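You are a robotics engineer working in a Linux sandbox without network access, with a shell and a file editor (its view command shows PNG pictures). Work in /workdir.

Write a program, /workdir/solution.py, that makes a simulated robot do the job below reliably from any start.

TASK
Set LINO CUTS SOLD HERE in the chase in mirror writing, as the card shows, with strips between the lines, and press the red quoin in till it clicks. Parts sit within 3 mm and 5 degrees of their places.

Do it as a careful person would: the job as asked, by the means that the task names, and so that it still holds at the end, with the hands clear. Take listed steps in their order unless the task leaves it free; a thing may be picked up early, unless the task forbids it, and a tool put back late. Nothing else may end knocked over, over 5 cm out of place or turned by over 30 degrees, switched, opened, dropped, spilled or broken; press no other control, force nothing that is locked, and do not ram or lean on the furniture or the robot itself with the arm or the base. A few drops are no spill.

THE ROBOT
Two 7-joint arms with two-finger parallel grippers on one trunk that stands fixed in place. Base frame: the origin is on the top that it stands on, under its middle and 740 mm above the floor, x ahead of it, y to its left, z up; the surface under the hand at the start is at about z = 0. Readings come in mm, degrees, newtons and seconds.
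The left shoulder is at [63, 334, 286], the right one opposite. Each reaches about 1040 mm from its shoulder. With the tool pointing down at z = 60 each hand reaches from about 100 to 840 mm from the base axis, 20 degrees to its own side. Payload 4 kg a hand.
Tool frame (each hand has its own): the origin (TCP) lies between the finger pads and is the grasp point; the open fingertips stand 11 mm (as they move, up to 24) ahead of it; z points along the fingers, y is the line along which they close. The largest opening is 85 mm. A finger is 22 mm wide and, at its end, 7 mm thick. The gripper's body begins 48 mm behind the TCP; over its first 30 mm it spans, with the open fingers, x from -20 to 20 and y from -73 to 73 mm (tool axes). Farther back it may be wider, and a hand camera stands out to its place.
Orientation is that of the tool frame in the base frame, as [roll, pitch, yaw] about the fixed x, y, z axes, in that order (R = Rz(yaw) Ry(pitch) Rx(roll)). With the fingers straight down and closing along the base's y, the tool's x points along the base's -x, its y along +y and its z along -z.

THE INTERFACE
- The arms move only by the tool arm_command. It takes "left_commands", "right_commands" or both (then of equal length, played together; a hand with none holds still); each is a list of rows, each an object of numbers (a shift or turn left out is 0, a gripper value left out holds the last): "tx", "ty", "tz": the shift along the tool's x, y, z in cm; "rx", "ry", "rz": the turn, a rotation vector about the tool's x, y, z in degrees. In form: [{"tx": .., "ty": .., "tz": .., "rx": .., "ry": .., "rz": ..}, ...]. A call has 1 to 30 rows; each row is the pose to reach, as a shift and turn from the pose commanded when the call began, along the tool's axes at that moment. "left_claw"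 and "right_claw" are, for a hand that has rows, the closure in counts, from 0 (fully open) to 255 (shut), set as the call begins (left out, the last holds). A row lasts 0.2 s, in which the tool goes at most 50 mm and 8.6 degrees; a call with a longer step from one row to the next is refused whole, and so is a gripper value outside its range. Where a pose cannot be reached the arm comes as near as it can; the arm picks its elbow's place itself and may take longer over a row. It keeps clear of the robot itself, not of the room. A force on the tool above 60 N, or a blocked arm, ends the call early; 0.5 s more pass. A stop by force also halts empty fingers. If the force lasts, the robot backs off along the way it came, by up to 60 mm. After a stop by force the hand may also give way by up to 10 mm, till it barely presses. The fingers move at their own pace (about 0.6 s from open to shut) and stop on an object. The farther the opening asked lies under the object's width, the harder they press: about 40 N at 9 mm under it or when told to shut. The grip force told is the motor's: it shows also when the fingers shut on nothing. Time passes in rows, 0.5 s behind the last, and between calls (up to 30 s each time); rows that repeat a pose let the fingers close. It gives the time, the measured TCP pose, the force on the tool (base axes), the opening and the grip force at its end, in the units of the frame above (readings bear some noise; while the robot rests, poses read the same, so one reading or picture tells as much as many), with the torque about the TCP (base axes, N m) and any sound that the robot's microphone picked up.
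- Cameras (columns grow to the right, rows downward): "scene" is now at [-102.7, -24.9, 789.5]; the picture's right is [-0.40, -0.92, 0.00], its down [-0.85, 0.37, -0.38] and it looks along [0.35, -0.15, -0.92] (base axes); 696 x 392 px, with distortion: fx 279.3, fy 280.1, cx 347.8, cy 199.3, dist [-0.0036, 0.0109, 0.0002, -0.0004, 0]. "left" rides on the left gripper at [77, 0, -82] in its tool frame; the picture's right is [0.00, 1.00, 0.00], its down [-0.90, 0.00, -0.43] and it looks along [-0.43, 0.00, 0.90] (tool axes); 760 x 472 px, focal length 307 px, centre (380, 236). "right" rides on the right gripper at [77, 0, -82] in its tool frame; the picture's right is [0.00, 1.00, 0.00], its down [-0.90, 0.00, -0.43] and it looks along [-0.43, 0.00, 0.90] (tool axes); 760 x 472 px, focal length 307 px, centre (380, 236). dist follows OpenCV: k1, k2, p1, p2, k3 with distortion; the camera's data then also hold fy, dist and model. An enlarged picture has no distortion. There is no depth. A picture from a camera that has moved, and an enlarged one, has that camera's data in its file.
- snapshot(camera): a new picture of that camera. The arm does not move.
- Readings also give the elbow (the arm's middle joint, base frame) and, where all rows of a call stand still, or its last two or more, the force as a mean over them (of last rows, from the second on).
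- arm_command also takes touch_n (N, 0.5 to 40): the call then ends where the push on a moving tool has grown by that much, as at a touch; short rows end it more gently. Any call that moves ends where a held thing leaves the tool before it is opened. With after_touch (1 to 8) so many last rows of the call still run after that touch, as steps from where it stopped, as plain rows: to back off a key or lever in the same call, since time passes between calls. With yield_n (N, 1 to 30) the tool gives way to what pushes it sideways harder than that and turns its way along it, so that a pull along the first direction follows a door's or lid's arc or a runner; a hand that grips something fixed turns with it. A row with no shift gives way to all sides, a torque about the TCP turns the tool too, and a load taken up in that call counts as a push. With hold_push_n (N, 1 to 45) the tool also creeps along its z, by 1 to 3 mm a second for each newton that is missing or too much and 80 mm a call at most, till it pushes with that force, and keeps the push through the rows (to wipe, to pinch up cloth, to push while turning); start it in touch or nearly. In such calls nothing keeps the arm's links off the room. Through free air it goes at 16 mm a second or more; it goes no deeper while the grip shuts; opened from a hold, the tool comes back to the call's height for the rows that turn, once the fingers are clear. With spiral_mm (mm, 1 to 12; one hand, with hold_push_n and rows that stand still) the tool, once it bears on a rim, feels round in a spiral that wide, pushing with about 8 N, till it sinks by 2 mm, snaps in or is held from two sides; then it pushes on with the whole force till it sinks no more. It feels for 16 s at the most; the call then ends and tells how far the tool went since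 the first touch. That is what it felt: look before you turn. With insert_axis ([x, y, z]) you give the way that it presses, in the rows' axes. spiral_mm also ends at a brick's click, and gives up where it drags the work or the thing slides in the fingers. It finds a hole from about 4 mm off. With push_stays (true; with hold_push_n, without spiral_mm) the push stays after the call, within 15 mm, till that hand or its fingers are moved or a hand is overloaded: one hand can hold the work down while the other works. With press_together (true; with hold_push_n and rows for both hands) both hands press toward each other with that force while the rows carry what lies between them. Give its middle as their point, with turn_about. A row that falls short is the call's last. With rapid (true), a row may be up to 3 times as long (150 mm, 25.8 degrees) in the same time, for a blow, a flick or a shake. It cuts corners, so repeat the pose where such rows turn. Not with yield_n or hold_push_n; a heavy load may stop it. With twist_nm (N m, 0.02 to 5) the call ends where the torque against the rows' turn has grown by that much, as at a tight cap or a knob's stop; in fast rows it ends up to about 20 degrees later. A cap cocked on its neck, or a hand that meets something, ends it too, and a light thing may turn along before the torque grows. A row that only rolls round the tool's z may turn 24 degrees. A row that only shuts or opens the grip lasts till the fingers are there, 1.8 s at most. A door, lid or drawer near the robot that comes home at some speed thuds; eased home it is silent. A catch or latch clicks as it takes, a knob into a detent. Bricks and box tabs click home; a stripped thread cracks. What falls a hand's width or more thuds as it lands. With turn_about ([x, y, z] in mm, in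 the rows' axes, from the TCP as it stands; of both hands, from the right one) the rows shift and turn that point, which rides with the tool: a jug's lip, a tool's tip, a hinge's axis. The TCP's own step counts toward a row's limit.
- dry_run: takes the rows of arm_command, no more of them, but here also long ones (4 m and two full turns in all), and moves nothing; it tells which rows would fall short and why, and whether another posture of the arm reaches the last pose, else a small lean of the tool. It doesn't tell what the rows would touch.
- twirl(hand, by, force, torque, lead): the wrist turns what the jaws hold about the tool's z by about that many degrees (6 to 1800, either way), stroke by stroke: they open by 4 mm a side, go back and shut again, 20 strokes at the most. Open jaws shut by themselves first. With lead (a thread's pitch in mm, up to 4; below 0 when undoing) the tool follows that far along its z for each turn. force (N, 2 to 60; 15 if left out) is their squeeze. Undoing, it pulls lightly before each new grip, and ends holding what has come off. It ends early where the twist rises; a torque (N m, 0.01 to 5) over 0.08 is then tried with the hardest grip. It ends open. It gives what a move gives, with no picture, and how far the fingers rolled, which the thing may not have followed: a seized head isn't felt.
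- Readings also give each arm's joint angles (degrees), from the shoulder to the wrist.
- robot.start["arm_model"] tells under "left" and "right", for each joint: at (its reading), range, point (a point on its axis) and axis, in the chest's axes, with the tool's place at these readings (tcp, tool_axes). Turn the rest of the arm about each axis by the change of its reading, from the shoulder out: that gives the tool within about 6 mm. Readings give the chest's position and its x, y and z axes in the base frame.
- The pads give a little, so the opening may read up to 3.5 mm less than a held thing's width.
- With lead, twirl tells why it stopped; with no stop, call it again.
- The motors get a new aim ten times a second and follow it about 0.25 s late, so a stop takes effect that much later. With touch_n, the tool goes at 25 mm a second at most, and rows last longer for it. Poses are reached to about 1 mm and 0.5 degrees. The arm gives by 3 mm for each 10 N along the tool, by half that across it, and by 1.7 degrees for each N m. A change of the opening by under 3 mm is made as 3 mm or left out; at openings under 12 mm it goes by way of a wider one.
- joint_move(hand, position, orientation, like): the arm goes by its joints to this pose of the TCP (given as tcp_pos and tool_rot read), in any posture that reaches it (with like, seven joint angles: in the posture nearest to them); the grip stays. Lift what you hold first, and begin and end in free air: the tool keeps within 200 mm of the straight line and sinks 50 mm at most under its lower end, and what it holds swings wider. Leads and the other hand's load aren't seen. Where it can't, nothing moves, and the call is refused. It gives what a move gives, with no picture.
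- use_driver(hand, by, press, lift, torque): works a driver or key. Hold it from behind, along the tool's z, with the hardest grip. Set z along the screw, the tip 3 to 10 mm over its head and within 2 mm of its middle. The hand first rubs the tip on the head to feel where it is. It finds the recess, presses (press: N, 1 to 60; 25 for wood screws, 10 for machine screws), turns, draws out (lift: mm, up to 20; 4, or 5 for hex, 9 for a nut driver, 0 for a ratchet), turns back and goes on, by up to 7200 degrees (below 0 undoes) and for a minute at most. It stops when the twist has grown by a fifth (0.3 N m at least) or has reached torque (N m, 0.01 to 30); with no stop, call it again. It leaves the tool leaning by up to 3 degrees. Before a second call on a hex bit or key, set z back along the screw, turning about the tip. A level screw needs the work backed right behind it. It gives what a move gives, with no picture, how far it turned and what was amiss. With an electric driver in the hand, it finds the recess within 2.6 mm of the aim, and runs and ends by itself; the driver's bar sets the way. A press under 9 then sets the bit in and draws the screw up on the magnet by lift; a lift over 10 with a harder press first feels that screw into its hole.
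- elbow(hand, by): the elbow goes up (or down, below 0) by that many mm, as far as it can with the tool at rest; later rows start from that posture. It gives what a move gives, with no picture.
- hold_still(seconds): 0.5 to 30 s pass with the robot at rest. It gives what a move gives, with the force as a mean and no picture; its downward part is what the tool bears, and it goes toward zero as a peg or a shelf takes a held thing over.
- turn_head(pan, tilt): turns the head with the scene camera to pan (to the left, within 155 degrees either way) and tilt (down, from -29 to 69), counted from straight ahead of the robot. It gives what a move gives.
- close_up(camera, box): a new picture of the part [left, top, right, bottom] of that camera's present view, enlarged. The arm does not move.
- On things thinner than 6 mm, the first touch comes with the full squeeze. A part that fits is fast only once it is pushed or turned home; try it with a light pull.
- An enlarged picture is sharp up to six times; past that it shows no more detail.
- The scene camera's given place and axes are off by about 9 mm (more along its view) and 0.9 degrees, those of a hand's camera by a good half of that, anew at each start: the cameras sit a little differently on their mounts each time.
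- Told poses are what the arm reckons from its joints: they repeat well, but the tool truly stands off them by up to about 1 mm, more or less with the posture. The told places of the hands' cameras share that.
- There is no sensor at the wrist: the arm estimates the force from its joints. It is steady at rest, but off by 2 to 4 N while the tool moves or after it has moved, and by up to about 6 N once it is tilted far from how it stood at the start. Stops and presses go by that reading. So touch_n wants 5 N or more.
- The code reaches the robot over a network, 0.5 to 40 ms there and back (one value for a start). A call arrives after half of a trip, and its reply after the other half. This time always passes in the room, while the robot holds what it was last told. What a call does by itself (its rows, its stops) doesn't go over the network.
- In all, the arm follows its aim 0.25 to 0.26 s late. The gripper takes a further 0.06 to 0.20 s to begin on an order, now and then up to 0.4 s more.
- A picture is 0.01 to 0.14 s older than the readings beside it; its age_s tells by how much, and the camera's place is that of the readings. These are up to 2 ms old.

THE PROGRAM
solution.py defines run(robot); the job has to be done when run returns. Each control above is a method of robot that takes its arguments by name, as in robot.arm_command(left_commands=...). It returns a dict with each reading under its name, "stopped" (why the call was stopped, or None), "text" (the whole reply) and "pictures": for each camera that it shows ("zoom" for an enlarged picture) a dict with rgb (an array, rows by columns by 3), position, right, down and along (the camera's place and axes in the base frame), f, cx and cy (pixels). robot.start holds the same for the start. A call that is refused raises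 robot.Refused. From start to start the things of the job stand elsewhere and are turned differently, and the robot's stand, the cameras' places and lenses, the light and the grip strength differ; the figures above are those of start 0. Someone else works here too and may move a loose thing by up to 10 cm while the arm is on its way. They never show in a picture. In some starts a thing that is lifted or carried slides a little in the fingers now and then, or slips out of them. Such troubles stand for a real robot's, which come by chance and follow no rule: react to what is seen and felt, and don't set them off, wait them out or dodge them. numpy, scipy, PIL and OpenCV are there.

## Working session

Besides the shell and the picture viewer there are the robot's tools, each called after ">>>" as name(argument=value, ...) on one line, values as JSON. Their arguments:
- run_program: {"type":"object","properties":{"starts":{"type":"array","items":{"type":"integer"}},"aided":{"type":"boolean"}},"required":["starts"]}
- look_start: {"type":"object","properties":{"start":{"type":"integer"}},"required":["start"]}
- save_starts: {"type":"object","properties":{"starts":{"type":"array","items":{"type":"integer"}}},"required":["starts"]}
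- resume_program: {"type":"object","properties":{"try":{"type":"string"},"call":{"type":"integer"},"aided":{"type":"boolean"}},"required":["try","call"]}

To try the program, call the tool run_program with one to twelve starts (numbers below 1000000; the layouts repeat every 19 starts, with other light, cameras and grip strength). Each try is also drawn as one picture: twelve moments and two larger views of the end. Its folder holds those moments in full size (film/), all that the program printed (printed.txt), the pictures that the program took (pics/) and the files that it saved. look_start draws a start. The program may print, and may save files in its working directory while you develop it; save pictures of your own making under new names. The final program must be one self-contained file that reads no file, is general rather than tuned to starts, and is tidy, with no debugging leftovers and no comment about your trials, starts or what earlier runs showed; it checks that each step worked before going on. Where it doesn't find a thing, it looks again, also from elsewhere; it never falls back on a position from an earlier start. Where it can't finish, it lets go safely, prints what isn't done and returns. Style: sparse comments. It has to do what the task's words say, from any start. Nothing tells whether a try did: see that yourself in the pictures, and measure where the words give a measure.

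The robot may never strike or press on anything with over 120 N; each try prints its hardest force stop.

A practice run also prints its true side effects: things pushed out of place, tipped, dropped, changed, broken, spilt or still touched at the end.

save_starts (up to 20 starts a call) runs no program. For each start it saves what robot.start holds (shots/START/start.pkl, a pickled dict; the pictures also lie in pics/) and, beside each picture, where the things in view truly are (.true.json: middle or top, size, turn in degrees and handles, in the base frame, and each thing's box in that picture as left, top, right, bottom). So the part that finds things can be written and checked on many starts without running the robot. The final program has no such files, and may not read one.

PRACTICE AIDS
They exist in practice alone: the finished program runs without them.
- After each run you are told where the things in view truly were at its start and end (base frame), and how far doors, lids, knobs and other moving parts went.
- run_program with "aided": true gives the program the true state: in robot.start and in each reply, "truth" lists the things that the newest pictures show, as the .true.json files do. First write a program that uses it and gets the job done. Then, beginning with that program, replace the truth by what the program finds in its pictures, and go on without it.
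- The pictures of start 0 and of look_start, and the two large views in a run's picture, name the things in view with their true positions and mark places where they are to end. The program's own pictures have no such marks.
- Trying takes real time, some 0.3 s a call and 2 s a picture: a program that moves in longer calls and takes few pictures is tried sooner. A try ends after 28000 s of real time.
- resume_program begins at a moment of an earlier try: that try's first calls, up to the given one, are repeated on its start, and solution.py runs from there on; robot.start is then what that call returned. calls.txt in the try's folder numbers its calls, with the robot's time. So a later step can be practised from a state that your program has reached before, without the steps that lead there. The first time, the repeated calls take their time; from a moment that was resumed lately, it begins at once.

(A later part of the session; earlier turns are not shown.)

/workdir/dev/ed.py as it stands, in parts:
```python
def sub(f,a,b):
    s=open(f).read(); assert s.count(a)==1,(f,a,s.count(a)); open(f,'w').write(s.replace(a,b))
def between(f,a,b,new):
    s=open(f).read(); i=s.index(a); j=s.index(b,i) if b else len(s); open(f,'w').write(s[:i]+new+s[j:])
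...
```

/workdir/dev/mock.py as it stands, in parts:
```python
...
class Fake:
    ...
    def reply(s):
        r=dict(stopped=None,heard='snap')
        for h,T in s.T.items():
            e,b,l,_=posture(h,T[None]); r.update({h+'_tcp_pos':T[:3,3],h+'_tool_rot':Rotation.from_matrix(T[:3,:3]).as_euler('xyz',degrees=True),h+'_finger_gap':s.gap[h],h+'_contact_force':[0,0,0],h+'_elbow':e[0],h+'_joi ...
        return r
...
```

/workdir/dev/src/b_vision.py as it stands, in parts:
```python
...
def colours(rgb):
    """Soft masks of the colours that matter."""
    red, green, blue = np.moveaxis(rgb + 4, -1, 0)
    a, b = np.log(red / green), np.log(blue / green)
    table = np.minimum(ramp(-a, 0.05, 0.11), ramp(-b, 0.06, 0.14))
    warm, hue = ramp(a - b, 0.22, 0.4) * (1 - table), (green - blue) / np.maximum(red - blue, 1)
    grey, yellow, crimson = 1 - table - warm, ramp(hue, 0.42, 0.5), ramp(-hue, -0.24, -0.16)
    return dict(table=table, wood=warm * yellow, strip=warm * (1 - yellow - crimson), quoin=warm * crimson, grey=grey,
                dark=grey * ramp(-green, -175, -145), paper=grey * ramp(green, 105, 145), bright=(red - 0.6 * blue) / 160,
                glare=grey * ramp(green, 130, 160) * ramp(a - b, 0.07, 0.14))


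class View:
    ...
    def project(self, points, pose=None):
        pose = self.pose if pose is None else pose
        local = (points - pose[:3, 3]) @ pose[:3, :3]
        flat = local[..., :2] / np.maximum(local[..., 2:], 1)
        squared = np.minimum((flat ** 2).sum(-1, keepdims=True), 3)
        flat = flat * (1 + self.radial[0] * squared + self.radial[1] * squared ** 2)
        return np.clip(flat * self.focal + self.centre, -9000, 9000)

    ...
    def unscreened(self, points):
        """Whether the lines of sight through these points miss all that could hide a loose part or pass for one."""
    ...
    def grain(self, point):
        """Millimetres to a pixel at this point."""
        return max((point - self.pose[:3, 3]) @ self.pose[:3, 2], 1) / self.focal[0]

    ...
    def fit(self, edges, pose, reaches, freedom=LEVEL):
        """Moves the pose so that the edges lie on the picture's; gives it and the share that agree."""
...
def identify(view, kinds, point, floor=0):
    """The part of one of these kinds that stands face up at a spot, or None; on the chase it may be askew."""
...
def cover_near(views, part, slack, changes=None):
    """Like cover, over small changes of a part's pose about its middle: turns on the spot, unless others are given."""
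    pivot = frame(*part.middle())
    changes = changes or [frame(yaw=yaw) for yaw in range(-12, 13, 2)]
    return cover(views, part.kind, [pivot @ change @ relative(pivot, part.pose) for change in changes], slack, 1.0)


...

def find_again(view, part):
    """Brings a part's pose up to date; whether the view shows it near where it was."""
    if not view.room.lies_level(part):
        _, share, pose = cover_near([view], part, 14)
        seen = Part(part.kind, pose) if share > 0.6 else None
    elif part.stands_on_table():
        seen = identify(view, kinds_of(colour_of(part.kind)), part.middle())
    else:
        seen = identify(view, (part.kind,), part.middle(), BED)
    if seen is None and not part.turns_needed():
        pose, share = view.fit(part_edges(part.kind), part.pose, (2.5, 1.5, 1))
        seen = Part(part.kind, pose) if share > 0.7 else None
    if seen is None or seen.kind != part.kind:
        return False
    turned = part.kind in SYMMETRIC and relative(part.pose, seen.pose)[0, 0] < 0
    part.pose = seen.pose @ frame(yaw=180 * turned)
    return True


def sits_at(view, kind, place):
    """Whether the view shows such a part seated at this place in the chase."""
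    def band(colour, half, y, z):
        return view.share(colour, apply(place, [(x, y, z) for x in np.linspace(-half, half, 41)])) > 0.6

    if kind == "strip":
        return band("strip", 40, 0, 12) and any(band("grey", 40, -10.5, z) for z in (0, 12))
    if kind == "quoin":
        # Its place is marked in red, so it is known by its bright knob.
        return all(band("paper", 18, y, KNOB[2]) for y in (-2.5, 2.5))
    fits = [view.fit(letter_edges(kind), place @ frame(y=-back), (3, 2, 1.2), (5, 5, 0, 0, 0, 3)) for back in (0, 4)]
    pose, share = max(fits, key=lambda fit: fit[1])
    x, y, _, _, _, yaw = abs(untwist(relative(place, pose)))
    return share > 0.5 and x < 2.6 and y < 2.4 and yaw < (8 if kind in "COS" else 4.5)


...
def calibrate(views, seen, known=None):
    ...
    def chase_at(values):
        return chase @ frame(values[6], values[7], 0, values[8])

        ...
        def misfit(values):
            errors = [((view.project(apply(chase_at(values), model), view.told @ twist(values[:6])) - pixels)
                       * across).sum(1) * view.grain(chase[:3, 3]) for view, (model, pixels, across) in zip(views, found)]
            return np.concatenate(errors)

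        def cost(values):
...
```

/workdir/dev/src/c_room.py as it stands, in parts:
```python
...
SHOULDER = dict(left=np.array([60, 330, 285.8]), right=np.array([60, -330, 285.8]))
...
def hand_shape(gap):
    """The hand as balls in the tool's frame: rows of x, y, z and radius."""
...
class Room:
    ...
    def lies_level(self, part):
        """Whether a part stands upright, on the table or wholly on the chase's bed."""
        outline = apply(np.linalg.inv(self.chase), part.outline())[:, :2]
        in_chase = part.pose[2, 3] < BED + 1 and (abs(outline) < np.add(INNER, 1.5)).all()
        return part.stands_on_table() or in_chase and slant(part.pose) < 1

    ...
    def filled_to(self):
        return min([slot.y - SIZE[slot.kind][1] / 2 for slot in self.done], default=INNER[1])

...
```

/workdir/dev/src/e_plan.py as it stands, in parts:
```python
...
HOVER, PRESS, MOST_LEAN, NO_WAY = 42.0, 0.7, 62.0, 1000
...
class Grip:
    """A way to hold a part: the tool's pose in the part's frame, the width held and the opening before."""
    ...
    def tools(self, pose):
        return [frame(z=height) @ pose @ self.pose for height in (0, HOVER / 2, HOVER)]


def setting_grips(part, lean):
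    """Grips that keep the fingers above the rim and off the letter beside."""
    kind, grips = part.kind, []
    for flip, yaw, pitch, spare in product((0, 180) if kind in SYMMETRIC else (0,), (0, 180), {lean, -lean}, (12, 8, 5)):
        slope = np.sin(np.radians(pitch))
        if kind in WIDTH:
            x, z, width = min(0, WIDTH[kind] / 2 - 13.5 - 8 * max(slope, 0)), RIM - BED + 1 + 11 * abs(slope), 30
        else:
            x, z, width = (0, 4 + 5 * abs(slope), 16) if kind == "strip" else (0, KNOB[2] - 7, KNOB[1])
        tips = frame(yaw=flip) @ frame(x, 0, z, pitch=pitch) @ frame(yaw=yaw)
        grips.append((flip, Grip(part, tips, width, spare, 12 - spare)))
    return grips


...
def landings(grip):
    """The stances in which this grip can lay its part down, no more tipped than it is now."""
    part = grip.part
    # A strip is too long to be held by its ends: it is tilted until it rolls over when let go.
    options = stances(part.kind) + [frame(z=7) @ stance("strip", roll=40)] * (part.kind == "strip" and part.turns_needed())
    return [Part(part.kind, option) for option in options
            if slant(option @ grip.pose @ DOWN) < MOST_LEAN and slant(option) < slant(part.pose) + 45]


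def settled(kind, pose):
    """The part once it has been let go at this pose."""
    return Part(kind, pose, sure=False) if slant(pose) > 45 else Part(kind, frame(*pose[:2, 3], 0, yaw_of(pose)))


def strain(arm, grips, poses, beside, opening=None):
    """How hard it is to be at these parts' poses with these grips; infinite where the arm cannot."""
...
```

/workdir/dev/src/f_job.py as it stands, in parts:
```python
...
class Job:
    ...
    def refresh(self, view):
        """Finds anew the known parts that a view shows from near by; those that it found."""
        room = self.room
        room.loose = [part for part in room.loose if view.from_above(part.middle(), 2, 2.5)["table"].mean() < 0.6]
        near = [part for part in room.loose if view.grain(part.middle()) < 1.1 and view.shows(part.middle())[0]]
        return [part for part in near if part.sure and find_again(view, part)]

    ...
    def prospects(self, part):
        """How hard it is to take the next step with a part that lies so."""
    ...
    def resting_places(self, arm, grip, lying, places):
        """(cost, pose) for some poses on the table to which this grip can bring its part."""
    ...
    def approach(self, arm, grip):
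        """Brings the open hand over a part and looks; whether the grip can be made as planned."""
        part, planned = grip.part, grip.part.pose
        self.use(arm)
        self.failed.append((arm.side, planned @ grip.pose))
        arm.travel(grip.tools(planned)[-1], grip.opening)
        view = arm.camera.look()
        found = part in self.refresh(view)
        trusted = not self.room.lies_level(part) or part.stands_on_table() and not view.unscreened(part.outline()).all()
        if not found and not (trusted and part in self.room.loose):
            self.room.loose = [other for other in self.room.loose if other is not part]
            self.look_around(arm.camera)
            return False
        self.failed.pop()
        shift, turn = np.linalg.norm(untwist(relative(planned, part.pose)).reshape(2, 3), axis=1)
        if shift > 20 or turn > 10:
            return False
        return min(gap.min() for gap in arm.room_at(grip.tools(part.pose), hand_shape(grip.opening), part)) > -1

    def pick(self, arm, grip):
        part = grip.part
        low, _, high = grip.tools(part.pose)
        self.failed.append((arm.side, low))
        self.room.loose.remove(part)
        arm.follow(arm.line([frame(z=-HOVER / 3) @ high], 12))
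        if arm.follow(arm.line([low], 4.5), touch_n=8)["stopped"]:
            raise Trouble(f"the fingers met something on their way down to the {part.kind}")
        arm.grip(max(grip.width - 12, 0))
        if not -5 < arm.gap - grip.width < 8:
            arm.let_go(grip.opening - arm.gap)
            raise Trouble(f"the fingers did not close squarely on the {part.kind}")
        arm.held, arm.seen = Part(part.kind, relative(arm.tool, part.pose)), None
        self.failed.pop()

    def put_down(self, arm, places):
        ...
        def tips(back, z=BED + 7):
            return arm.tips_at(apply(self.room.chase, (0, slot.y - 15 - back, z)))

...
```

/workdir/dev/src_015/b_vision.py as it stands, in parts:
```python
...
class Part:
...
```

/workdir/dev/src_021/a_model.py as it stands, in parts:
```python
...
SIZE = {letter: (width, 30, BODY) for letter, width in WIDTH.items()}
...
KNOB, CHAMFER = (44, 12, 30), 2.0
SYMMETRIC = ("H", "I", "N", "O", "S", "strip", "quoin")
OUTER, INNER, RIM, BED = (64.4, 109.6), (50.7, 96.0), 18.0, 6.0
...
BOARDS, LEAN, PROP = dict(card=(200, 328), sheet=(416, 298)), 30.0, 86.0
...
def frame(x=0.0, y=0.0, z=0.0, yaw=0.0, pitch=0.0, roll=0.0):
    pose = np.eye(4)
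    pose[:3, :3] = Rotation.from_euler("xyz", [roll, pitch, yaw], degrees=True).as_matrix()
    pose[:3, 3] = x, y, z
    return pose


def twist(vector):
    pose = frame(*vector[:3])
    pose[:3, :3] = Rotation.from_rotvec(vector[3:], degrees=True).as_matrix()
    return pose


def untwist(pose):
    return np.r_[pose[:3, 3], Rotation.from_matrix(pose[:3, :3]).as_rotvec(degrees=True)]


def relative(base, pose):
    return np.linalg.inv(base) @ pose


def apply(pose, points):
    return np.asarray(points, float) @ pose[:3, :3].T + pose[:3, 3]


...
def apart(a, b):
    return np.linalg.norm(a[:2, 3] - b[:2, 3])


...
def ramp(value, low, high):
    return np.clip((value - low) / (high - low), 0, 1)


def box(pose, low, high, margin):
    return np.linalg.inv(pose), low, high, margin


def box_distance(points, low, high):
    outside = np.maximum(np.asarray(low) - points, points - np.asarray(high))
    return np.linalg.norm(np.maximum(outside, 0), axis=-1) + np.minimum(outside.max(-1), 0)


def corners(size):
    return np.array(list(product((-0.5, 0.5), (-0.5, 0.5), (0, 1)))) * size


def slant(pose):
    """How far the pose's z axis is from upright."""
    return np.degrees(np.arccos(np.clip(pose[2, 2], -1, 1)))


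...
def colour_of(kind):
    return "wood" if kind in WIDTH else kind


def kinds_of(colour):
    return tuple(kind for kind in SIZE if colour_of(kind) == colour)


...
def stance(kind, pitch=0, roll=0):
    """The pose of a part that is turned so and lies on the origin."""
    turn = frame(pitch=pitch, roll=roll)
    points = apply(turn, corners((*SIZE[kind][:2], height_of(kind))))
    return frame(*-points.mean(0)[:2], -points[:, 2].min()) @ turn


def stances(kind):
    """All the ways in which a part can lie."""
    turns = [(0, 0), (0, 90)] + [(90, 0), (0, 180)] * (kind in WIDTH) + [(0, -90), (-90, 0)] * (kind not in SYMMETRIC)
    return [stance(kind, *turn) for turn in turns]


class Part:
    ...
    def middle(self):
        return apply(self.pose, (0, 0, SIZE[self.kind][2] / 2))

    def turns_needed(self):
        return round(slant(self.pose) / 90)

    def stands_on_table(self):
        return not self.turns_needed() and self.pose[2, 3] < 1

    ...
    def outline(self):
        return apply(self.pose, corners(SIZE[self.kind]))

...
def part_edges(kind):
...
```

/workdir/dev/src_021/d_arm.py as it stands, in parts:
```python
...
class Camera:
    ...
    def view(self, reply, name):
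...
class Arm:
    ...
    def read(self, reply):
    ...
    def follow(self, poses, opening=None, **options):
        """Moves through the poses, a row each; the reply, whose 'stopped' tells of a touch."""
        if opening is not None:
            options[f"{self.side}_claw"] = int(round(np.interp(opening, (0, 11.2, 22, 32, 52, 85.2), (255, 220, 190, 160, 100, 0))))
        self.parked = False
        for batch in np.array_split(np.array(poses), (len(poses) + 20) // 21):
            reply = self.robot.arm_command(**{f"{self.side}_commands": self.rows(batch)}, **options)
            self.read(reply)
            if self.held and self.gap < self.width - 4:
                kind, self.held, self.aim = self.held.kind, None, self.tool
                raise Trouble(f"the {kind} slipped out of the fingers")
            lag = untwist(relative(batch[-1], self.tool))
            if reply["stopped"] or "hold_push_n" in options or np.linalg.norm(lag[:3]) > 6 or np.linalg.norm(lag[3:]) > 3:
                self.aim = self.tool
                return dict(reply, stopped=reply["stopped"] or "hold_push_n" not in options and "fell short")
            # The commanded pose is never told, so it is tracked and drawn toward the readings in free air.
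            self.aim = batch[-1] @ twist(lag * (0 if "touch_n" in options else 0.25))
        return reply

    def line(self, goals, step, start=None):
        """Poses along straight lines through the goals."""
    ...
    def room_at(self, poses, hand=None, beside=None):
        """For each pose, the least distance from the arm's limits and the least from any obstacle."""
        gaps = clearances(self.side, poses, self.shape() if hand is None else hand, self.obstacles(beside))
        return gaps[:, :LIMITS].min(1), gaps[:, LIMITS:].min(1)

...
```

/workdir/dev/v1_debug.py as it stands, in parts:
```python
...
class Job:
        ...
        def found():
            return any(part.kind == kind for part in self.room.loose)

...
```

```bash
cd /workdir; cat > /tmp/e2.py <<'EOF'
exec(open('/workdir/dev/ed.py').read())
sub(J,'''        found = part in self.refresh(view)
        trusted = not self.room.lies_level(part) or part.stands_on_table() and not view.unscreened(part.outline()).all()
        if not found and not (trusted and part in self.room.loose):
''','''        found = part in self.refresh(view)
        hidden = part in self.room.loose and part.stands_on_table() and not view.unscreened(part.outline()).all()
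        if not found and not hidden:
''')
between(V,'def find_again(view, part):','def sits_at(','''def find_again(view, part):
    """Brings a part's pose up to date; whether the view shows it near where it was."""
    if not view.room.lies_level(part):
        # One view tells less than the survey did, so it only counts where the part has clearly moved.
        _, share, pose = cover_near([view], part, 14)
        part.pose = pose if share > 0.6 and apart(pose, part.pose) > 5 else part.pose
        return share > 0.25
    if part.stands_on_table():
        seen = identify(view, kinds_of(colour_of(part.kind)), part.middle())
    else:
        seen = identify(view, (part.kind,), part.middle(), BED)
    if seen is None:
        pose, share = view.fit(part_edges(part.kind), part.pose, (2.5, 1.5, 1))
        seen = Part(part.kind, pose) if share > 0.7 else None
    if seen is None or seen.kind != part.kind:
        return False
    turned = part.kind in SYMMETRIC and relative(part.pose, seen.pose)[0, 0] < 0
    part.pose = seen.pose @ frame(yaw=180 * turned)
    return True


''')
EOF
python3 /tmp/e2.py; grep -n "def sits_at" -B5 -A3 dev/src/b_vision.py; cat dev/ed.py; cat dev/drops.py; cat dev/debug.py
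```

```text
333-    turned = part.kind in SYMMETRIC and relative(part.pose, seen.pose)[0, 0] < 0
334-    part.pose = seen.pose @ frame(yaw=180 * turned)
335-    return True
336-
337-
338:def sits_at(view, kind, place):
339-    """Whether the view shows such a part seated at this place in the chase."""
340-    def band(colour, half, y, z):
341-        return view.share(colour, apply(place, [(x, y, z) for x in np.linspace(-half, half, 41)])) > 0.6
def sub(f,a,b):
    s=open(f).read(); assert s.count(a)==1,(f,a,s.count(a)); open(f,'w').write(s.replace(a,b))
def between(f,a,b,new):
    s=open(f).read(); i=s.index(a); j=s.index(b,i) if b else len(s); open(f,'w').write(s[:i]+new+s[j:])
M='dev/src/a_model.py'; V='dev/src/b_vision.py'; R='dev/src/c_room.py'; A='dev/src/d_arm.py'; P='dev/src/e_plan.py'; J='dev/src/f_job.py'; D='dev/debug.py'
_ARM = {}
_place = Job.place; _travel = Arm.travel
def _drop_place(self, arm, slot, flip):
    if 'rng' not in _ARM:
        _ARM['rng'] = np.random.default_rng(int(self.robot.start['pictures']['scene']['rgb'].astype(int).sum()) % 100000)
        _ARM['slots'] = set(_ARM['rng'].choice(20, 4, replace=False).tolist())
    index = self.slots.index(slot)
    _ARM['on'] = index in _ARM['slots']; _ARM['slots'].discard(index)
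    return _place(self, arm, slot, flip)
def _drop_travel(self, goal, opening=None):
    if not (self.held and _ARM.pop('on', False)): return _travel(self, goal, opening)
    stops = self.route(goal, opening, self.room.shunned()) or self.route(goal, opening)
    poses = np.vstack([between(a, b, 8) for a, b in zip(stops, stops[1:])] + [[goal]])
    left = np.cumsum(np.linalg.norm(np.diff(poses[::-1, :3, 3], axis=0), axis=1))[::-1]
    d = _ARM['rng'].uniform(5, 90); cut = int(np.argmax(left < d))
    _travel(self, poses[cut], opening)
    kind = self.held.kind; where = relative(self.room.chase, self.tool @ self.held.pose)
    rest = list(poses[cut::3])[:6] + [goal]; rest = self.line([rest[-2]], 30)
    self.follow(rest, self.width + 8); self.held = None
    self.follow([self.aim] * 3, max(self.width - 12, 0))
    log('DROP', kind, round(d), _p(where))
    _ARM['report'] = kind
    raise Trouble(f'(injected) {kind} dropped')
Job.place = _drop_place; Arm.travel = _drop_travel
_stock = Job.take_stock
def _stock2(self):
    _stock(self)
    if self.robot.truth and _ARM.get('report'):
        kind = _ARM.pop('report')
        for t in self.robot.truth:
            n = t['name'].split()
            if (n[1].upper() == kind or n[1] == kind): log('TRUTH', t['name'], t['centre'], t.get('yaw'), relative(self.room.chase, frame(*t['centre']))[:3, 3].round())
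Job.take_stock = _stock2
import time, pickle, traceback
np.set_printoptions(suppress=True, precision=2, linewidth=200)
_LOG = open('log.txt', 'w'); _N = [0]; _T0 = time.time(); _POSES = {}
def log(*a): print(f'[{_N[0]} {time.time()-_T0:.0f}s]', *a, file=_LOG, flush=True)
class _Robot:
    def __init__(s, r): s.r = r; s.start = r.start; s.Refused = r.Refused; s.truth = r.start.get('truth')
    def __getattr__(s, name):
        def call(**kw):
            _N[0] += 1
            reply = getattr(s.r, name)(**kw)
            if reply.get('truth'): s.truth = reply['truth']
            if name in ('snapshot', 'close_up'): _POSES[_N[0]] = (name, kw, {k: v for k, v in reply.items() if k not in ('pictures', 'text')})
            extra = {k: v for k, v in reply.items() if not k.startswith(('left', 'right', 'chest', 'head', 'stopped in')) and k not in ('text', 'pictures', 'clock', 'truth') and v}
            if name in ('elbow', 'joint_move'): log('   ', name, np.round(reply[kw['hand']+'_joint angles']).astype(int), reply[kw['hand']+'_tcp_pos'], extra or '')
            if name == 'arm_command':
                h = 'left' if 'left_commands' in kw else 'right'
                log('   ', h[0], len(kw[h+'_commands']), {k: v for k, v in kw.items() if 'commands' not in k} or '', reply[h+'_tcp_pos'], reply[h+'_tool_rot'], 'F', reply[h+'_contact_force'], 'gap', reply[h+'_finger_gap'], 'q', np.round(reply[h+'_joint angles']).astype(int), extra or '')
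            return reply
        return call
def _trace(cls, name, show=lambda *a, **k: '', after=lambda r, *a, **k: ''):
    f = getattr(cls, name)
    def g(*a, **k):
        log(name, show(*a, **k))
        r = f(*a, **k)
        t = after(r, *a, **k)
        if t: log(name, '->', t)
        return r
    setattr(cls, name, g)
def _p(pose): return np.r_[pose[:3, 3], yaw_of(pose)].round(1)
def _parts(job): return ' '.join(f'{p.kind}({p.pose[0,3]:.0f},{p.pose[1,3]:.0f},{yaw_of(p.pose):.0f}{'' if p.stands_on_table() else ',z%.0f,s%.0f' % (p.pose[2,3], slant(p.pose))})' for p in job.room.loose)
_trace(Job, 'calibrate_hand', lambda j, a: a.side, lambda r, j, a: f'{a.camera.fix} {_p(j.room.chase)} {r}')
_trace(Job, 'get_bearings', after=lambda r, j: f'scene {j.scene.fix} boards { {k: _p(v) for k, v in j.room.boards.items()} } wall {_p(j.room.wall)}')
_trace(Job, 'look_around', lambda j, c: c.name, lambda r, j, c: f'{len(j.room.loose)} {_parts(j)} unclear {[p[:2].round().tolist() for p in j.unclear]}')
_trace(Job, 'search', lambda j: j.missing())
_trace(Job, 'find_card')
_trace(Job, 'survey', lambda j, p: f'{p.kind} {p.middle()} slant {slant(p.pose):.0f}', lambda r, j, p: f'{j.room.loose[-1].kind} {j.room.loose[-1].middle()} slant {slant(j.room.loose[-1].pose):.0f} z {j.room.loose[-1].pose[:3,2]}' if j.room.loose else 'none')
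_trace(Job, 'fetch', lambda j, p: p[0].kind)
_trace(Job, 'approach', lambda j, a, g: f'{a.side} {g.part.kind} {_p(g.part.pose)} tool {state_of(g.part.pose @ g.pose).round()} open {g.opening}', lambda r, j, a, g: f'{r} {_p(g.part.pose)} slant {slant(g.part.pose):.1f}')
_trace(Job, 'put_down', after=lambda r, j, a, p: f'{_p(j.room.loose[-1].pose)} slant {slant(j.room.loose[-1].pose):.0f}')
_trace(Job, 'take_stock', after=lambda r, j: f'done {len(j.room.done)}')
_trace(Job, 'identify_stray', lambda j, v, n, p: f'{n} {p}', lambda r, *a: r and f'{r.kind} {_p(r.pose)} slant {slant(r.pose):.1f}')
_trace(Job, 'place', lambda j, a, s, *r: s.kind)
_trace(Job, 'empty_hand')
_fit = View.fit; _SH = []; _FITS = []; _sits = sits_at
def sits_at(view, kind, place):
    _FITS.clear(); r = _sits(view, kind, place); p, s = max(_FITS, key=lambda f: f[1], default=(place, 0)); log('  SET', kind, untwist(relative(place, p))[[0, 1, 5]], round(s, 2), '' if r else 'NO'); return r
def _logged_fit(self, edges, pose, reaches, freedom=LEVEL):
    r = _fit(self, edges, pose, reaches, freedom); _SH.append(float(r[1]))
    who = traceback.extract_stack(limit=2)[0].name
    if who == 'sits_at' or traceback.extract_stack(limit=3)[0].name == 'sits_at': _FITS.append(r)
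    if who in ('see_chase',) and reaches[0] <= 2 and r[1] < 0.68: log('  fit', who, reaches, untwist(relative(pose, r[0])), round(r[1], 2))
    return r
View.fit = _logged_fit
_held = Arm.see_held
def _seen(self):
    before = self.held.pose.copy(); first = self.seen is None
    try: _held(self)
    finally: log('  HELD', 'first' if first else 'later', self.held.kind, untwist(relative(before, self.held.pose)), [round(x, 2) for x in _SH[-(1 if first else 8):]])
Arm.see_held = _seen
_print = print
def print(*a, **k):
    if 'file' not in k: log('PRINT', *a)
    _print(*a, **k)
_run = run
def run(robot):
    try: _run(_Robot(robot))
    finally: pickle.dump(_POSES, open('poses.pkl', 'wb'))
    _print(f'calls {_N[0]}, {time.time()-_T0:.0f} s')
```

```bash
cd /workdir; awk 'length>120 {print FILENAME":"FNR": "length": "$0}' dev/src/*.py | sed 's#dev/src/##'
```

```text
b_vision.py:28: 122:                 dark=grey * ramp(-green, -175, -145), paper=grey * ramp(green, 105, 145), bright=(red - 0.6 * blue) / 160,
b_vision.py:70: 121:             lengths = np.sort([(np.subtract(low, margin) - start) / rays, (np.add(high, margin) - start) / rays], axis=0)
b_vision.py:228: 132:         height, window, reaches = (7, (66, 48, 3.0), (7, 4, 2, 1.2)) if "strip" in kinds else (21.5, (21, 13.5, 1.5), (2.5, 1.5, 1))
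b_vision.py:256: 125:         cv2.fillConvexPoly(picture, cv2.convexHull(pixels(np.maximum(corners(KNOB), (-99, -99, SIZE[kind][2])))), 2, shift=4)
b_vision.py:273: 125:         evidence = [np.float32(2 * mask - masks["seen"]) for mask in (masks[colour_of(kind)] + glare, masks["grey"] - glare)]
b_vision.py:451: 122:                        * across).sum(1) * view.grain(chase[:3, 3]) for view, (model, pixels, across) in zip(views, found)]
c_room.py:44: 127:     roll, pitch, last, bearing = np.degrees([np.arctan2(wrist[:, 1, 2], wrist[:, 0, 2]), np.arccos(wrist[:, 2, 2].clip(-1, 1)),
c_room.py:62: 131:     links = [elbows + share * (end - elbows) for end, shares in ((wrists, (0, 0.25, 0.5, 0.75)), (SHOULDER[side], (0.2, 0.4, 0.6)))
c_room.py:124: 126:             found += [box(self.boards["sheet"] @ frame(roll=-LEAN), (200, -50, 0), (520, 130, BOARDS["card"][1]), self.doubt)]
d_arm.py:60: 133:         return [dict(zip(("tx", "ty", "tz", "rx", "ry", "rz"), (untwist(relative(self.aim, pose)) / [10, 10, 10, 1, 1, 1]).tolist()))
d_arm.py:66: 132:             options[f"{self.side}_claw"] = int(round(np.interp(opening, (0, 11.2, 22, 32, 52, 85.2), (255, 220, 190, 160, 100, 0))))
d_arm.py:75: 122:             if reply["stopped"] or "hold_push_n" in options or np.linalg.norm(lag[:3]) > 6 or np.linalg.norm(lag[3:]) > 3:
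d_arm.py:151: 127:             places = apply(self.room.chase, list(product((-105, 0, 105), (self.room.filled_to() - 50, -150, 180), [0])))[:, :2]
d_arm.py:171: 129:             aside = [box_distance(apply(inverse, poses[:, :3, 3]), low, high) - margin for inverse, low, high, margin in shunned]
e_plan.py:19: 130:             return [frame(x - 3, y - 3, 30), frame(x - 3, y - 3, BED + 1), frame(x + PRESS, y + PRESS, BED + 1), frame(x, y, BED)]
e_plan.py:60: 121:     for flip, yaw, pitch, spare in product((0, 180) if kind in SYMMETRIC else (0,), (0, 180), {lean, -lean}, (12, 8, 5)):
e_plan.py:78: 126:     for (yaw, width), skew, x, pitch, roll, spare in product(sides, skews, shifts, range(-60, 61, 10), (0, -10, 10), (12, 7)):
e_plan.py:101: 125:             grips.append(Grip(part, tips, width, spare, slant(placed) / 2 + 40 * placed[2, 0] + 2 * (12 - spare) + 3 * back))
e_plan.py:109: 123:     options = stances(part.kind) + [frame(z=7) @ stance("strip", roll=40)] * (part.kind == "strip" and part.turns_needed())
e_plan.py:126: 134:         reach, room = (gap.reshape(len(chosen), -1).min(1) for gap in arm.room_at(tools.reshape(-1, 4, 4), hand_shape(value), beside))
e_plan.py:127: 123:         result[chosen] = np.where(np.minimum(reach, room) > 0, 25 * ramp(-reach, -60, 0) + 10 * ramp(-room, -3, 0), np.inf)
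f_job.py:215: 127:             plans = [(cost + grip.cost + 12 * (arm is not self.active), arm, grip, flip) for arm in self.arms if arm.calibrated
f_job.py:216: 131:                      for cost, grip, flip in zip(strain(arm, grips, goals, self.room.chase, 6), grips, flips) if np.isfinite(cost)]
f_job.py:270: 123:             found.append((costs[index] + min(self.prospects(settled(grip.part.kind, poses[index])), NO_WAY), poses[index]))
f_job.py:276: 123:         """Tries to stand one of the parts up, or to shift it to where an arm can go on with it; whether there is a way."""
f_job.py:484: 131:             self.put_down(arm, [place for lying in landings(grip) for place in self.resting_places(arm, grip, lying.pose, places)])
```

```bash
cd /workdir; cp -r dev/src dev/src_022pre; cat > /tmp/e3.py <<'EOF'
exec(open('/workdir/dev/ed.py').read())
sub(V,'''    return dict(table=table, wood=warm * yellow, strip=warm * (1 - yellow - crimson), quoin=warm * crimson, grey=grey,
                dark=grey * ramp(-green, -175, -145), paper=grey * ramp(green, 105, 145), bright=(red - 0.6 * blue) / 160,
                glare=grey * ramp(green, 130, 160) * ramp(a - b, 0.07, 0.14))''',
'''    return dict(table=table, wood=warm * yellow, strip=warm * (1 - yellow - crimson), quoin=warm * crimson,
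                grey=grey, dark=grey * ramp(-green, -175, -145), paper=grey * ramp(green, 105, 145),
                glare=grey * ramp(green, 130, 160) * ramp(a - b, 0.07, 0.14), bright=(red - 0.6 * blue) / 160)''')
sub(V,'''            lengths = np.sort([(np.subtract(low, margin) - start) / rays, (np.add(high, margin) - start) / rays], axis=0)
''','''            lengths = np.sort([(low - start - margin) / rays, (high - start + margin) / rays], axis=0)
''')
sub(V,'''        height, window, reaches = (7, (66, 48, 3.0), (7, 4, 2, 1.2)) if "strip" in kinds else (21.5, (21, 13.5, 1.5), (2.5, 1.5, 1))
''','''        height, window = (7, (66, 48, 3.0)) if "strip" in kinds else (21.5, (21, 13.5, 1.5))
        reaches = (7, 4, 2, 1.2) if "strip" in kinds else (2.5, 1.5, 1)
''')
sub(V,'''        cv2.fillConvexPoly(picture, cv2.convexHull(pixels(np.maximum(corners(KNOB), (-99, -99, SIZE[kind][2])))), 2, shift=4)
''','''        knob = np.maximum(corners(KNOB), (-np.inf, -np.inf, SIZE[kind][2]))
        cv2.fillConvexPoly(picture, cv2.convexHull(pixels(knob)), 2, shift=4)
''')
sub(V,'''        evidence = [np.float32(2 * mask - masks["seen"]) for mask in (masks[colour_of(kind)] + glare, masks["grey"] - glare)]
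''','''        evidence = np.float32(2 * np.array([masks[colour_of(kind)] + glare, masks["grey"] - glare]) - masks["seen"])
''')
sub(V,'''            errors = [((view.project(apply(chase_at(values), model), view.told @ twist(values[:6])) - pixels)
                       * across).sum(1) * view.grain(chase[:3, 3]) for view, (model, pixels, across) in zip(views, found)]
            return np.concatenate(errors)
''','''            errors = []
            for view, (model, pixels, across) in zip(views, found):
                expected = view.project(apply(chase_at(values), model), view.told @ twist(values[:6]))
                errors.append(((expected - pixels) * across).sum(1) * view.grain(chase[:3, 3]))
            return np.concatenate(errors)
''')
sub(R,'''    roll, pitch, last, bearing = np.degrees([np.arctan2(wrist[:, 1, 2], wrist[:, 0, 2]), np.arccos(wrist[:, 2, 2].clip(-1, 1)),
                                             np.arctan2(wrist[:, 2, 1], -wrist[:, 2, 0]), bearing])
''','''    roll, pitch = np.degrees([np.arctan2(wrist[:, 1, 2], wrist[:, 0, 2]), np.arccos(wrist[:, 2, 2].clip(-1, 1))])
    last, bearing = np.degrees([np.arctan2(wrist[:, 2, 1], -wrist[:, 2, 0]), bearing])
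''')
sub(R,'''    links = [elbows + share * (end - elbows) for end, shares in ((wrists, (0, 0.25, 0.5, 0.75)), (SHOULDER[side], (0.2, 0.4, 0.6)))
             for share in shares]
''','''    links = [elbows + share * (wrists - elbows) for share in (0, 0.25, 0.5, 0.75)]
    links += [elbows + share * (SHOULDER[side] - elbows) for share in (0.2, 0.4, 0.6)]
''')
sub(R,'''            found += [box(self.boards["sheet"] @ frame(roll=-LEAN), (200, -50, 0), (520, 130, BOARDS["card"][1]), self.doubt)]
''','''            leaning = self.boards["sheet"] @ frame(roll=-LEAN)
            found += [box(leaning, (200, -50, 0), (520, 130, BOARDS["card"][1]), self.doubt)]
''')
sub(A,'''        return [dict(zip(("tx", "ty", "tz", "rx", "ry", "rz"), (untwist(relative(self.aim, pose)) / [10, 10, 10, 1, 1, 1]).tolist()))
                for pose in poses]
''','''        steps = np.array([untwist(relative(self.aim, pose)) for pose in poses]) / [10, 10, 10, 1, 1, 1]
        return [dict(zip(("tx", "ty", "tz", "rx", "ry", "rz"), step)) for step in steps.tolist()]
''')
sub(A,'''            options[f"{self.side}_claw"] = int(round(np.interp(opening, (0, 11.2, 22, 32, 52, 85.2), (255, 220, 190, 160, 100, 0))))
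''','''            counts = np.interp(opening, (0, 11.2, 22, 32, 52, 85.2), (255, 220, 190, 160, 100, 0))
            options[f"{self.side}_claw"] = int(round(counts))
''')
sub(A,'''            if reply["stopped"] or "hold_push_n" in options or np.linalg.norm(lag[:3]) > 6 or np.linalg.norm(lag[3:]) > 3:
                self.aim = self.tool
                return dict(reply, stopped=reply["stopped"] or "hold_push_n" not in options and "fell short")
''','''            pushing, short = "hold_push_n" in options, np.linalg.norm(lag[:3]) > 6 or np.linalg.norm(lag[3:]) > 3
            if reply["stopped"] or pushing or short:
                self.aim = self.tool
                return reply["stopped"] or not pushing and "fell short"
''')
sub(A,'''            self.aim = batch[-1] @ twist(lag * (0 if "touch_n" in options else 0.25))
        return reply
''','''            self.aim = batch[-1] @ twist(lag * (0 if "touch_n" in options else 0.25))
        return None
''')
sub(A,'''"""Moves through the poses, a row each; the reply, whose 'stopped' tells of a touch."""''','''"""Moves through the poses, a row each; why it was stopped, if it was."""''')
for f in (A,J):
    s=open(f).read(); s=s.replace(')["stopped"]',')'); open(f,'w').write(s)
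sub(A,'''            places = apply(self.room.chase, list(product((-105, 0, 105), (self.room.filled_to() - 50, -150, 180), [0])))[:, :2]
''','''            around = product((-105, 0, 105), (self.room.filled_to() - 50, -150, 180), [0])
            places = apply(self.room.chase, list(around))[:, :2]
''')
sub(A,'''            aside = [box_distance(apply(inverse, poses[:, :3, 3]), low, high) - margin for inverse, low, high, margin in shunned]
''','''            aside = [box_distance(apply(inverse, poses[:, :3, 3]), low, high) - margin
                     for inverse, low, high, margin in shunned]
''')
sub(P,'''            return [frame(x - 3, y - 3, 30), frame(x - 3, y - 3, BED + 1), frame(x + PRESS, y + PRESS, BED + 1), frame(x, y, BED)]
''','''            return [frame(x - 3, y - 3, 30), frame(x - 3, y - 3, BED + 1), frame(x + PRESS, y + PRESS, BED + 1),
                    frame(x, y, BED)]
''')
sub(P,'''    kind, grips = part.kind, []
    for flip, yaw, pitch, spare in product((0, 180) if kind in SYMMETRIC else (0,), (0, 180), {lean, -lean}, (12, 8, 5)):
''','''    kind, grips = part.kind, []
    flips = (0, 180) if kind in SYMMETRIC else (0,)
    for flip, yaw, pitch, spare in product(flips, (0, 180), {lean, -lean}, (12, 8, 5)):
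''')
sub(P,'''    for (yaw, width), skew, x, pitch, roll, spare in product(sides, skews, shifts, range(-60, 61, 10), (0, -10, 10), (12, 7)):
''','''    pitches, rolls = range(-60, 61, 10), (0, -10, 10)
    for (yaw, width), skew, x, pitch, roll, spare in product(sides, skews, shifts, pitches, rolls, (12, 7)):
''')
sub(P,'''            grips.append(Grip(part, tips, width, spare, slant(placed) / 2 + 40 * placed[2, 0] + 2 * (12 - spare) + 3 * back))
''','''            cost = slant(placed) / 2 + 40 * placed[2, 0] + 2 * (12 - spare) + 3 * back
            grips.append(Grip(part, tips, width, spare, cost))
''')
sub(P,'''    part = grip.part
    # A strip is too long to be held by its ends: it is tilted until it rolls over when let go.
    options = stances(part.kind) + [frame(z=7) @ stance("strip", roll=40)] * (part.kind == "strip" and part.turns_needed())
''','''    part, options = grip.part, stances(grip.part.kind)
    if part.kind == "strip" and part.turns_needed():
        # A strip is too long to be held by its ends: it is tilted until it rolls over when let go.
        options.append(frame(z=7) @ stance("strip", roll=40))
''')
sub(P,'''        reach, room = (gap.reshape(len(chosen), -1).min(1) for gap in arm.room_at(tools.reshape(-1, 4, 4), hand_shape(value), beside))
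        result[chosen] = np.where(np.minimum(reach, room) > 0, 25 * ramp(-reach, -60, 0) + 10 * ramp(-room, -3, 0), np.inf)
''','''        gaps = arm.room_at(tools.reshape(-1, 4, 4), hand_shape(value), beside)
        reach, room = np.reshape(gaps, (2, len(chosen), -1)).min(2)
        costs = 25 * ramp(-reach, -60, 0) + 10 * ramp(-room, -3, 0)
        result[chosen] = np.where(np.minimum(reach, room) > 0, costs, np.inf)
''')
sub(J,'''            plans = [(cost + grip.cost + 12 * (arm is not self.active), arm, grip, flip) for arm in self.arms if arm.calibrated
                     for cost, grip, flip in zip(strain(arm, grips, goals, self.room.chase, 6), grips, flips) if np.isfinite(cost)]
''','''            plans = [(cost + grip.cost + 12 * (arm is not self.active), arm, grip, flip)
                     for arm in self.arms if arm.calibrated
                     for cost, grip, flip in zip(strain(arm, grips, goals, self.room.chase, 6), grips, flips)
                     if np.isfinite(cost)]
''')
sub(J,'''            found.append((costs[index] + min(self.prospects(settled(grip.part.kind, poses[index])), NO_WAY), poses[index]))
''','''            onward = min(self.prospects(settled(grip.part.kind, poses[index])), NO_WAY)
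            found.append((costs[index] + onward, poses[index]))
''')
sub(J,'''"""Tries to stand one of the parts up, or to shift it to where an arm can go on with it; whether there is a way."""''',
'''"""Stands one of the parts up, or shifts it to where an arm can go on with it; whether there is a way."""''')
sub(J,'''            self.put_down(arm, [place for lying in landings(grip) for place in self.resting_places(arm, grip, lying.pose, places)])
''','''            options = [self.resting_places(arm, grip, lying.pose, places) for lying in landings(grip)]
            self.put_down(arm, sum(options, []))
''')
EOF
python3 /tmp/e3.py; awk 'length>120 {print FILENAME":"FNR": "length": "$0}' dev/src/*.py; grep -n "follow(" dev/src/*.py dev/drops.py dev/mock*.py | cut -c1-190; grep -n "stopped" dev/src/*.py | cut -c1-170
```

```text
dev/src/d_arm.py:63:    def follow(self, poses, opening=None, **options):
dev/src/d_arm.py:94:        self.follow([self.aim] * 3, opening)
dev/src/d_arm.py:110:            self.follow(self.line([frame(z=height - lowest) @ self.aim], 12), opening)
dev/src/d_arm.py:210:            stopped = self.follow(batch, opening)
dev/src/d_arm.py:237:        if best and self.follow(between(ways[best, 0], ways[best, -1], 20)):
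dev/src/f_job.py:333:        arm.follow(arm.line([frame(z=-HOVER / 3) @ high], 12))
dev/src/f_job.py:334:        if arm.follow(arm.line([low], 4.5), touch_n=8):
dev/src/f_job.py:350:        arm.follow(arm.line([frame(z=12) @ low], 10))
dev/src/f_job.py:351:        arm.follow(arm.line([low], 2), touch_n=6)
dev/src/f_job.py:378:        arm.follow(arm.line([first], 8))
dev/src/f_job.py:380:            stopped = arm.follow(arm.line(tools, 2.5), touch_n=force)
dev/src/f_job.py:397:        arm.follow(arm.line([tips(setback + 7, 34)], 6), 0)
dev/src/f_job.py:398:        if not arm.follow(arm.line([tips(setback + 7), tips(6)], 4), touch_n=10):
dev/src/f_job.py:399:            arm.follow(arm.line([tips(-2)], 1), touch_n=8)
dev/src/f_job.py:401:        arm.follow(arm.line([away], 4) + [away] + arm.line([frame(z=HOVER) @ away], 10, away), touch_n=25)
dev/src/f_job.py:407:            arm.follow(arm.line([frame(z=16) @ top], 6) + [frame(z=16) @ top] * 3, 0)
dev/src/f_job.py:408:            arm.follow(arm.line([top], 1.5), touch_n=6)
dev/src/f_job.py:410:                arm.follow([arm.aim] * 12, hold_push_n=force, insert_axis=(-arm.aim[2, :3]).tolist())
dev/src/f_job.py:414:            arm.follow(arm.line([frame(z=force / 2 + 3) @ arm.aim], force / 30))
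dev/drops.py:19:    self.follow(rest, self.width + 8); self.held = None
dev/drops.py:20:    self.follow([self.aim] * 3, max(self.width - 12, 0))
dev/src/d_arm.py:64:        """Moves through the poses, a row each; why it was stopped, if it was."""
dev/src/d_arm.py:77:            if reply["stopped"] or pushing or short:
dev/src/d_arm.py:79:                return reply["stopped"] or not pushing and "fell short"
dev/src/d_arm.py:210:            stopped = self.follow(batch, opening)
dev/src/d_arm.py:211:            if stopped:
dev/src/d_arm.py:212:                raise Blocked(f"the {self.side} hand was stopped on its way: {stopped}")
dev/src/f_job.py:380:            stopped = arm.follow(arm.line(tools, 2.5), touch_n=force)
dev/src/f_job.py:382:            if now[2] < BED + 2.3 or slot.kind != "strip" and (not stopped or now[2] < BED + 5):
```

```bash
cd /workdir; cat > /tmp/e4.py <<'EOF'
exec(open('/workdir/dev/ed.py').read())
sub(A,'''        if best and self.follow(between(ways[best, 0], ways[best, -1], 20)):
''','''        stopped = best and self.follow(between(ways[best, 0], ways[best, -1], 20))
        if stopped:
''')
sub(J,'''        if arm.follow(arm.line([low], 4.5), touch_n=8):
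''','''        stopped = arm.follow(arm.line([low], 4.5), touch_n=8)
        if stopped:
''')
sub(J,'''        if not arm.follow(arm.line([tips(setback + 7), tips(6)], 4), touch_n=10):
''','''        stopped = arm.follow(arm.line([tips(setback + 7), tips(6)], 4), touch_n=10)
        if not stopped:
''')
EOF
python3 /tmp/e4.py; cat dev/mockall.sh; time bash dev/mockall.sh $(seq 0 18) 2>&1 | tail -25
```

```text
export OMP_NUM_THREADS=1 OPENBLAS_NUM_THREADS=1
cd /workdir; a=""; b=""; i=0
for x in "$@"; do if [ $((i%2)) = 0 ]; then a="$a $x"; else b="$b $x"; fi; i=$((i+1)); done
python3 dev/mock.py $a > /tmp/a.txt 2>&1 &
python3 dev/mock.py $b > /tmp/b.txt 2>&1; wait
cat /tmp/a.txt /tmp/b.txt | sed -e 's/park\[ *135. *-\?610. *400. *-\?15.\]//g' -e 's/\[-\?0. -\?0. -\?0.\]//g' | cut -c1-600 | sort -n
    floors = views[0].room.floors(point)
    found = locate(views, [kind for kind in self.missing() if colour_of(kind) == colour_of(part.kind)], point)
    return self.bring_near(parts)
    return self.survey(part)
    try: job.advance(slot)
    try: mock(int(s),int(sh or 0))
  File "/workdir/dev/mock.py", line 100, in <module>
  File "/workdir/dev/mock.py", line 91, in mock
  File "/workdir/dev/src/b_vision.py", line 308, in locate
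  File "/workdir/dev/src/f_job.py", line 136, in survey
  File "/workdir/dev/src/f_job.py", line 298, in bring_near
  File "/workdir/dev/src/f_job.py", line 475, in advance
0   park[164. 716. 380. -15.] park[ 164. -716.  380.   15.] cal5 cal5 lL/10 lL lI/10 lI rN/10 rN lO ls rC rU lT rS rs rS rO rO rL/20 rL rD rs - lE lR lE rq | rows 3036 calls 339 cpu 34
AttributeError: 'Blind' object has no attribute 'room'
Traceback (most recent call last):
1  [ 0. 30.  0.] park[164. 716. 380. -15.] park[ 164. -716.  380.   15.] cal5 cal5 rL rI lN lO ls rC/22 rC lU rT/10 rT rS rs rS/10 rS rO rL rD ls lH lE - - lq/30 lq | rows 2810 calls 323 cpu 31
2 [  0. -30. -30.] [ 0. 30.  0.] park[799. 200. 470.  80.] park[ 164. -716.  380.   15.] cal5 rL/20 rL rI rN rO rs rC rU rT rS rs rs rS rO/50 rO rL/20 rL rD rs/10 rs - rE rR - - | rows 2464 calls 304 cpu 20
4   park[164. 716. 380. -15.] park[ 164. -716.  380.   15.] cal5 cal5 rL lI lN rO ls lC/10 lC lU rT rS ls rS/10 lS rO lO rL/10 lL lD ls/10 ls - lE lR - rq lq | rows 3238 calls 350 cpu 40
6  [ -0. -60.   0.] park[164. 716. 380. -15.] park[ 164. -716.  380.   15.] cal5 cal5 rL rI lN lO ls lC/10 lC lU rT lS rs rS/10 rS rO lL lD ls rH rE - - rq | rows 2694 calls 300 cpu 24
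8   park[164. 716. 380. -15.] park[ 164. -716.  380.   15.] cal5 cal5 lL/10 lL rO/14 rI/14 rI rN/10 rN rO ls lC lU rT/20 rT rS ls lS lO/40 lO - rD ls lH lE lR - lq/45 lq | rows 3193 calls 379 cpu 58
10  [-30.  60.   0.] park[164. 716. 380. -15.] park[ 164. -716.  380.   15.] cal5 cal5 rL rI lN lN lO ls lC rU lT/10 lT lS rs rS lO/20 rO rL/20 rL rD ls - - - - lq/30 lq | rows 2992 calls 349 cpu 41
12 [ -0. -30.   0.] [ 0. 30.  0.] park[927. 177. 470.  80.] park[ 164. -716.  380.   15.] cal5 rL rI/20 rI rN rO rs rC rU rT rS rs rS rO/30 rO rL/50 rL rD rs rH rE rR - - | rows 2348 calls 309 cpu 26
14  [ 0. 30.  0.] park[164. 716. 380. -15.] park[ 164. -716.  380.   15.] cal5 cal5 lL lI lN rO rs rC lU lT rT rS rs lS lO lL/10 rL lD/10 rD rs - rE - - rq/6 | rows 2771 calls 296 cpu 31
16  [-0. 90. -0.] park[164. 716. 380. -15.] park[ 164. -716.  380.   15.] cal5 cal5 rL lI rN rO rs lC lU lT lS ls - lO/10 rO rL rD rs rH rE lR - rq/30 rq | rows 2694 calls 304 cpu 27
18   park[423. 161. 380.  65.] park[ 164. -716.  380.   15.] cal5 cal5 lL rI lN/20 lN rO rs lC/20 lC rU rT rS/20 rS rs lS/30 lS rO rL/10 rL rD rs lH lE - lE rq/45 lq | rows 3075 calls 458 cpu 51
real	5m51.441s
user	7m11.659s
sys	0m2.937s
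```

```bash
cd /workdir; sed -n 45,101p dev/mock.py | cut -c1-220
```

```text
class Blind:
    def unscreened(s,p): return np.ones(1,bool)
def hook(job,slot): pass
def mock(s,shuffle=0):
    B,W,O,parts=world(s); rob=Fake(start(s)); rob.start=dict(rob.start,**rob.reply()); job=Job(rob); room=job.room; room.boards,room.wall,room.outline=B,W,O
    room.chase=[x for k,x in truth(s) if k=='chase'][0]; room.chase=room.chase@frame(yaw=90)@frame(y=-16.3) if False else room.chase@frame(y=-16.3)
    rng=np.random.default_rng(shuffle)
    if shuffle: parts=[(k,p@frame(yaw=rng.uniform(0,360)*(k in WIDTH))) for k,p in parts]
    if s in QUOIN: parts=[p for p in parts if p[0]!='quoin']+[('quoin',frame(*QUOIN[s],0,rng.uniform(0,360)) if s!=17 else frame(770,178,0,3))]
    if shuffle%2 or s in QUOIN and s!=17: parts=[(k,p@stance(k,roll=90) if k=='quoin' else p) for k,p in parts]
    if shuffle>=10: parts=[(k,p@stances(k)[rng.integers(len(stances(k)))] if k!='quoin' and rng.random()<.3 else p) for k,p in parts]
    log=[]; t=time.time()
    for a in job.arms: b=a.tool; a.get_clear(); a.at_rest=a.bulk(); log.append(f'{(a.tool[:3,3]-b[:3,3]).round()}')
    for a in job.arms: a.park(); log.append(f'park{state_of(a.tool)[:4].round()}')
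    if 'card' not in B: B['card']=frame(*{2:(842,190),9:(847,191),12:(806,182),17:(838,195)}[s])
    for a in job.arms:
        if room.off_wall(SHOULDER[a.side])>250:
            job.use(a); off=room.chase[:3,3]-SHOULDER[a.side]; out=np.degrees(np.arctan2(off[1],off[0]))
            n=sum(a.face(room.chase[:3,3],dd,out+tt) for tt,dd in ((50, 260), (120, 190), (180, 310), (240, 190), (310, 240))); a.calibrated=n>=3; log.append(f'cal{n}')
    job.clear_hands(); room.doubt=14.; room.loose=[Part(k,p) for k,p in parts]
    job.missing=lambda: []; job.refresh=lambda v: list(room.loose); job.misplaced=lambda a,s:[]; job.see_chase=lambda v,s: room.chase; job.look_around=lambda c:None; job.find_chase_again=lambda:None
    for a in job.arms: a.camera.look=lambda:Blind(); a.see_held=lambda:None
    def tm(view):
        x,y=np.meshgrid(np.arange(-200,201)*5.+400,np.arange(-240,241)*5.); pts=np.dstack([x,y,0*x]); bare=np.zeros(x.shape,np.uint8)
        px=lambda p: np.round((np.asarray(p)[:,:2]-(-600,-1200))/5).astype(np.int32)
        cv2.fillConvexPoly(bare,px(O),1)
        rect=lambda P,a,b,c,d: cv2.fillConvexPoly(bare,px(apply(P,[(a,c,0),(b,c,0),(b,d,0),(a,d,0)])),0)
        rect(room.chase,-68,68,-112,142); rect(frame(),-400,90,-60,60)
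        for h in SHOULDER.values(): rect(frame(*h[:2]),-150,120,-70,70)
        for n,b in B.items(): rect(b,-BOARDS[n][0]/2,BOARDS[n][0]/2,0,400)
        for p in room.loose: rect(p.pose,-SIZE[p.kind][0]/2,SIZE[p.kind][0]/2,-15,15)
        return bare,pts
    globals()['table_map']=tm; job.scene.look=lambda:None
    pick=job.pick
    def pk(a,g):
        rob.hold=g.width; pick(a,g); rob.hold=None; lean=np.linalg.norm(state_of(a.tool)[4:]); log.append(a.side[0].lower()+g.part.kind[0]+(f'/{lean:.0f}' if lean>1 else ''))
    job.pick=pk
    globals()['print']=lambda *a: log.append('<'+' '.join(map(str,a))+'>')
    job.take_stock=job.empty_hand
    for slot in job.slots:
        if not any(p.kind==slot.kind for p in room.loose): room.done.append(slot); log.append('-'); continue
        job.remaining=lambda: [x for x in job.slots[job.slots.index(slot):] if x not in room.done]
        try:
            room.doubt=14.
            for _ in range(12):
                if slot not in room.done:
                    try: job.advance(slot)
                    except Trouble as e: log.append(f'<{e}>'); job.empty_hand()
            if slot not in room.done: raise Lost('loop')
        except Lost as e: log.append(f'!!!{e} {[p.pose[:2,3].round() for p in room.loose if p.kind==slot.kind]}'); room.done.append(slot); hook(job,slot); room.loose=[p for p in room.loose if p not in [p for p in room.lo
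    del globals()['print']
    print(s,' '.join(log),f'| rows {rob.rows} calls {rob.calls} cpu {time.time()-t:.0f}',flush=True)
if __name__=='__main__':
    for a in sys.argv[1:]:
        s,_,sh=a.partition(':')
        try: mock(int(s),int(sh or 0))
        except Trouble as e: globals().pop('print',0); print(s,'TROUBLE',e)
```

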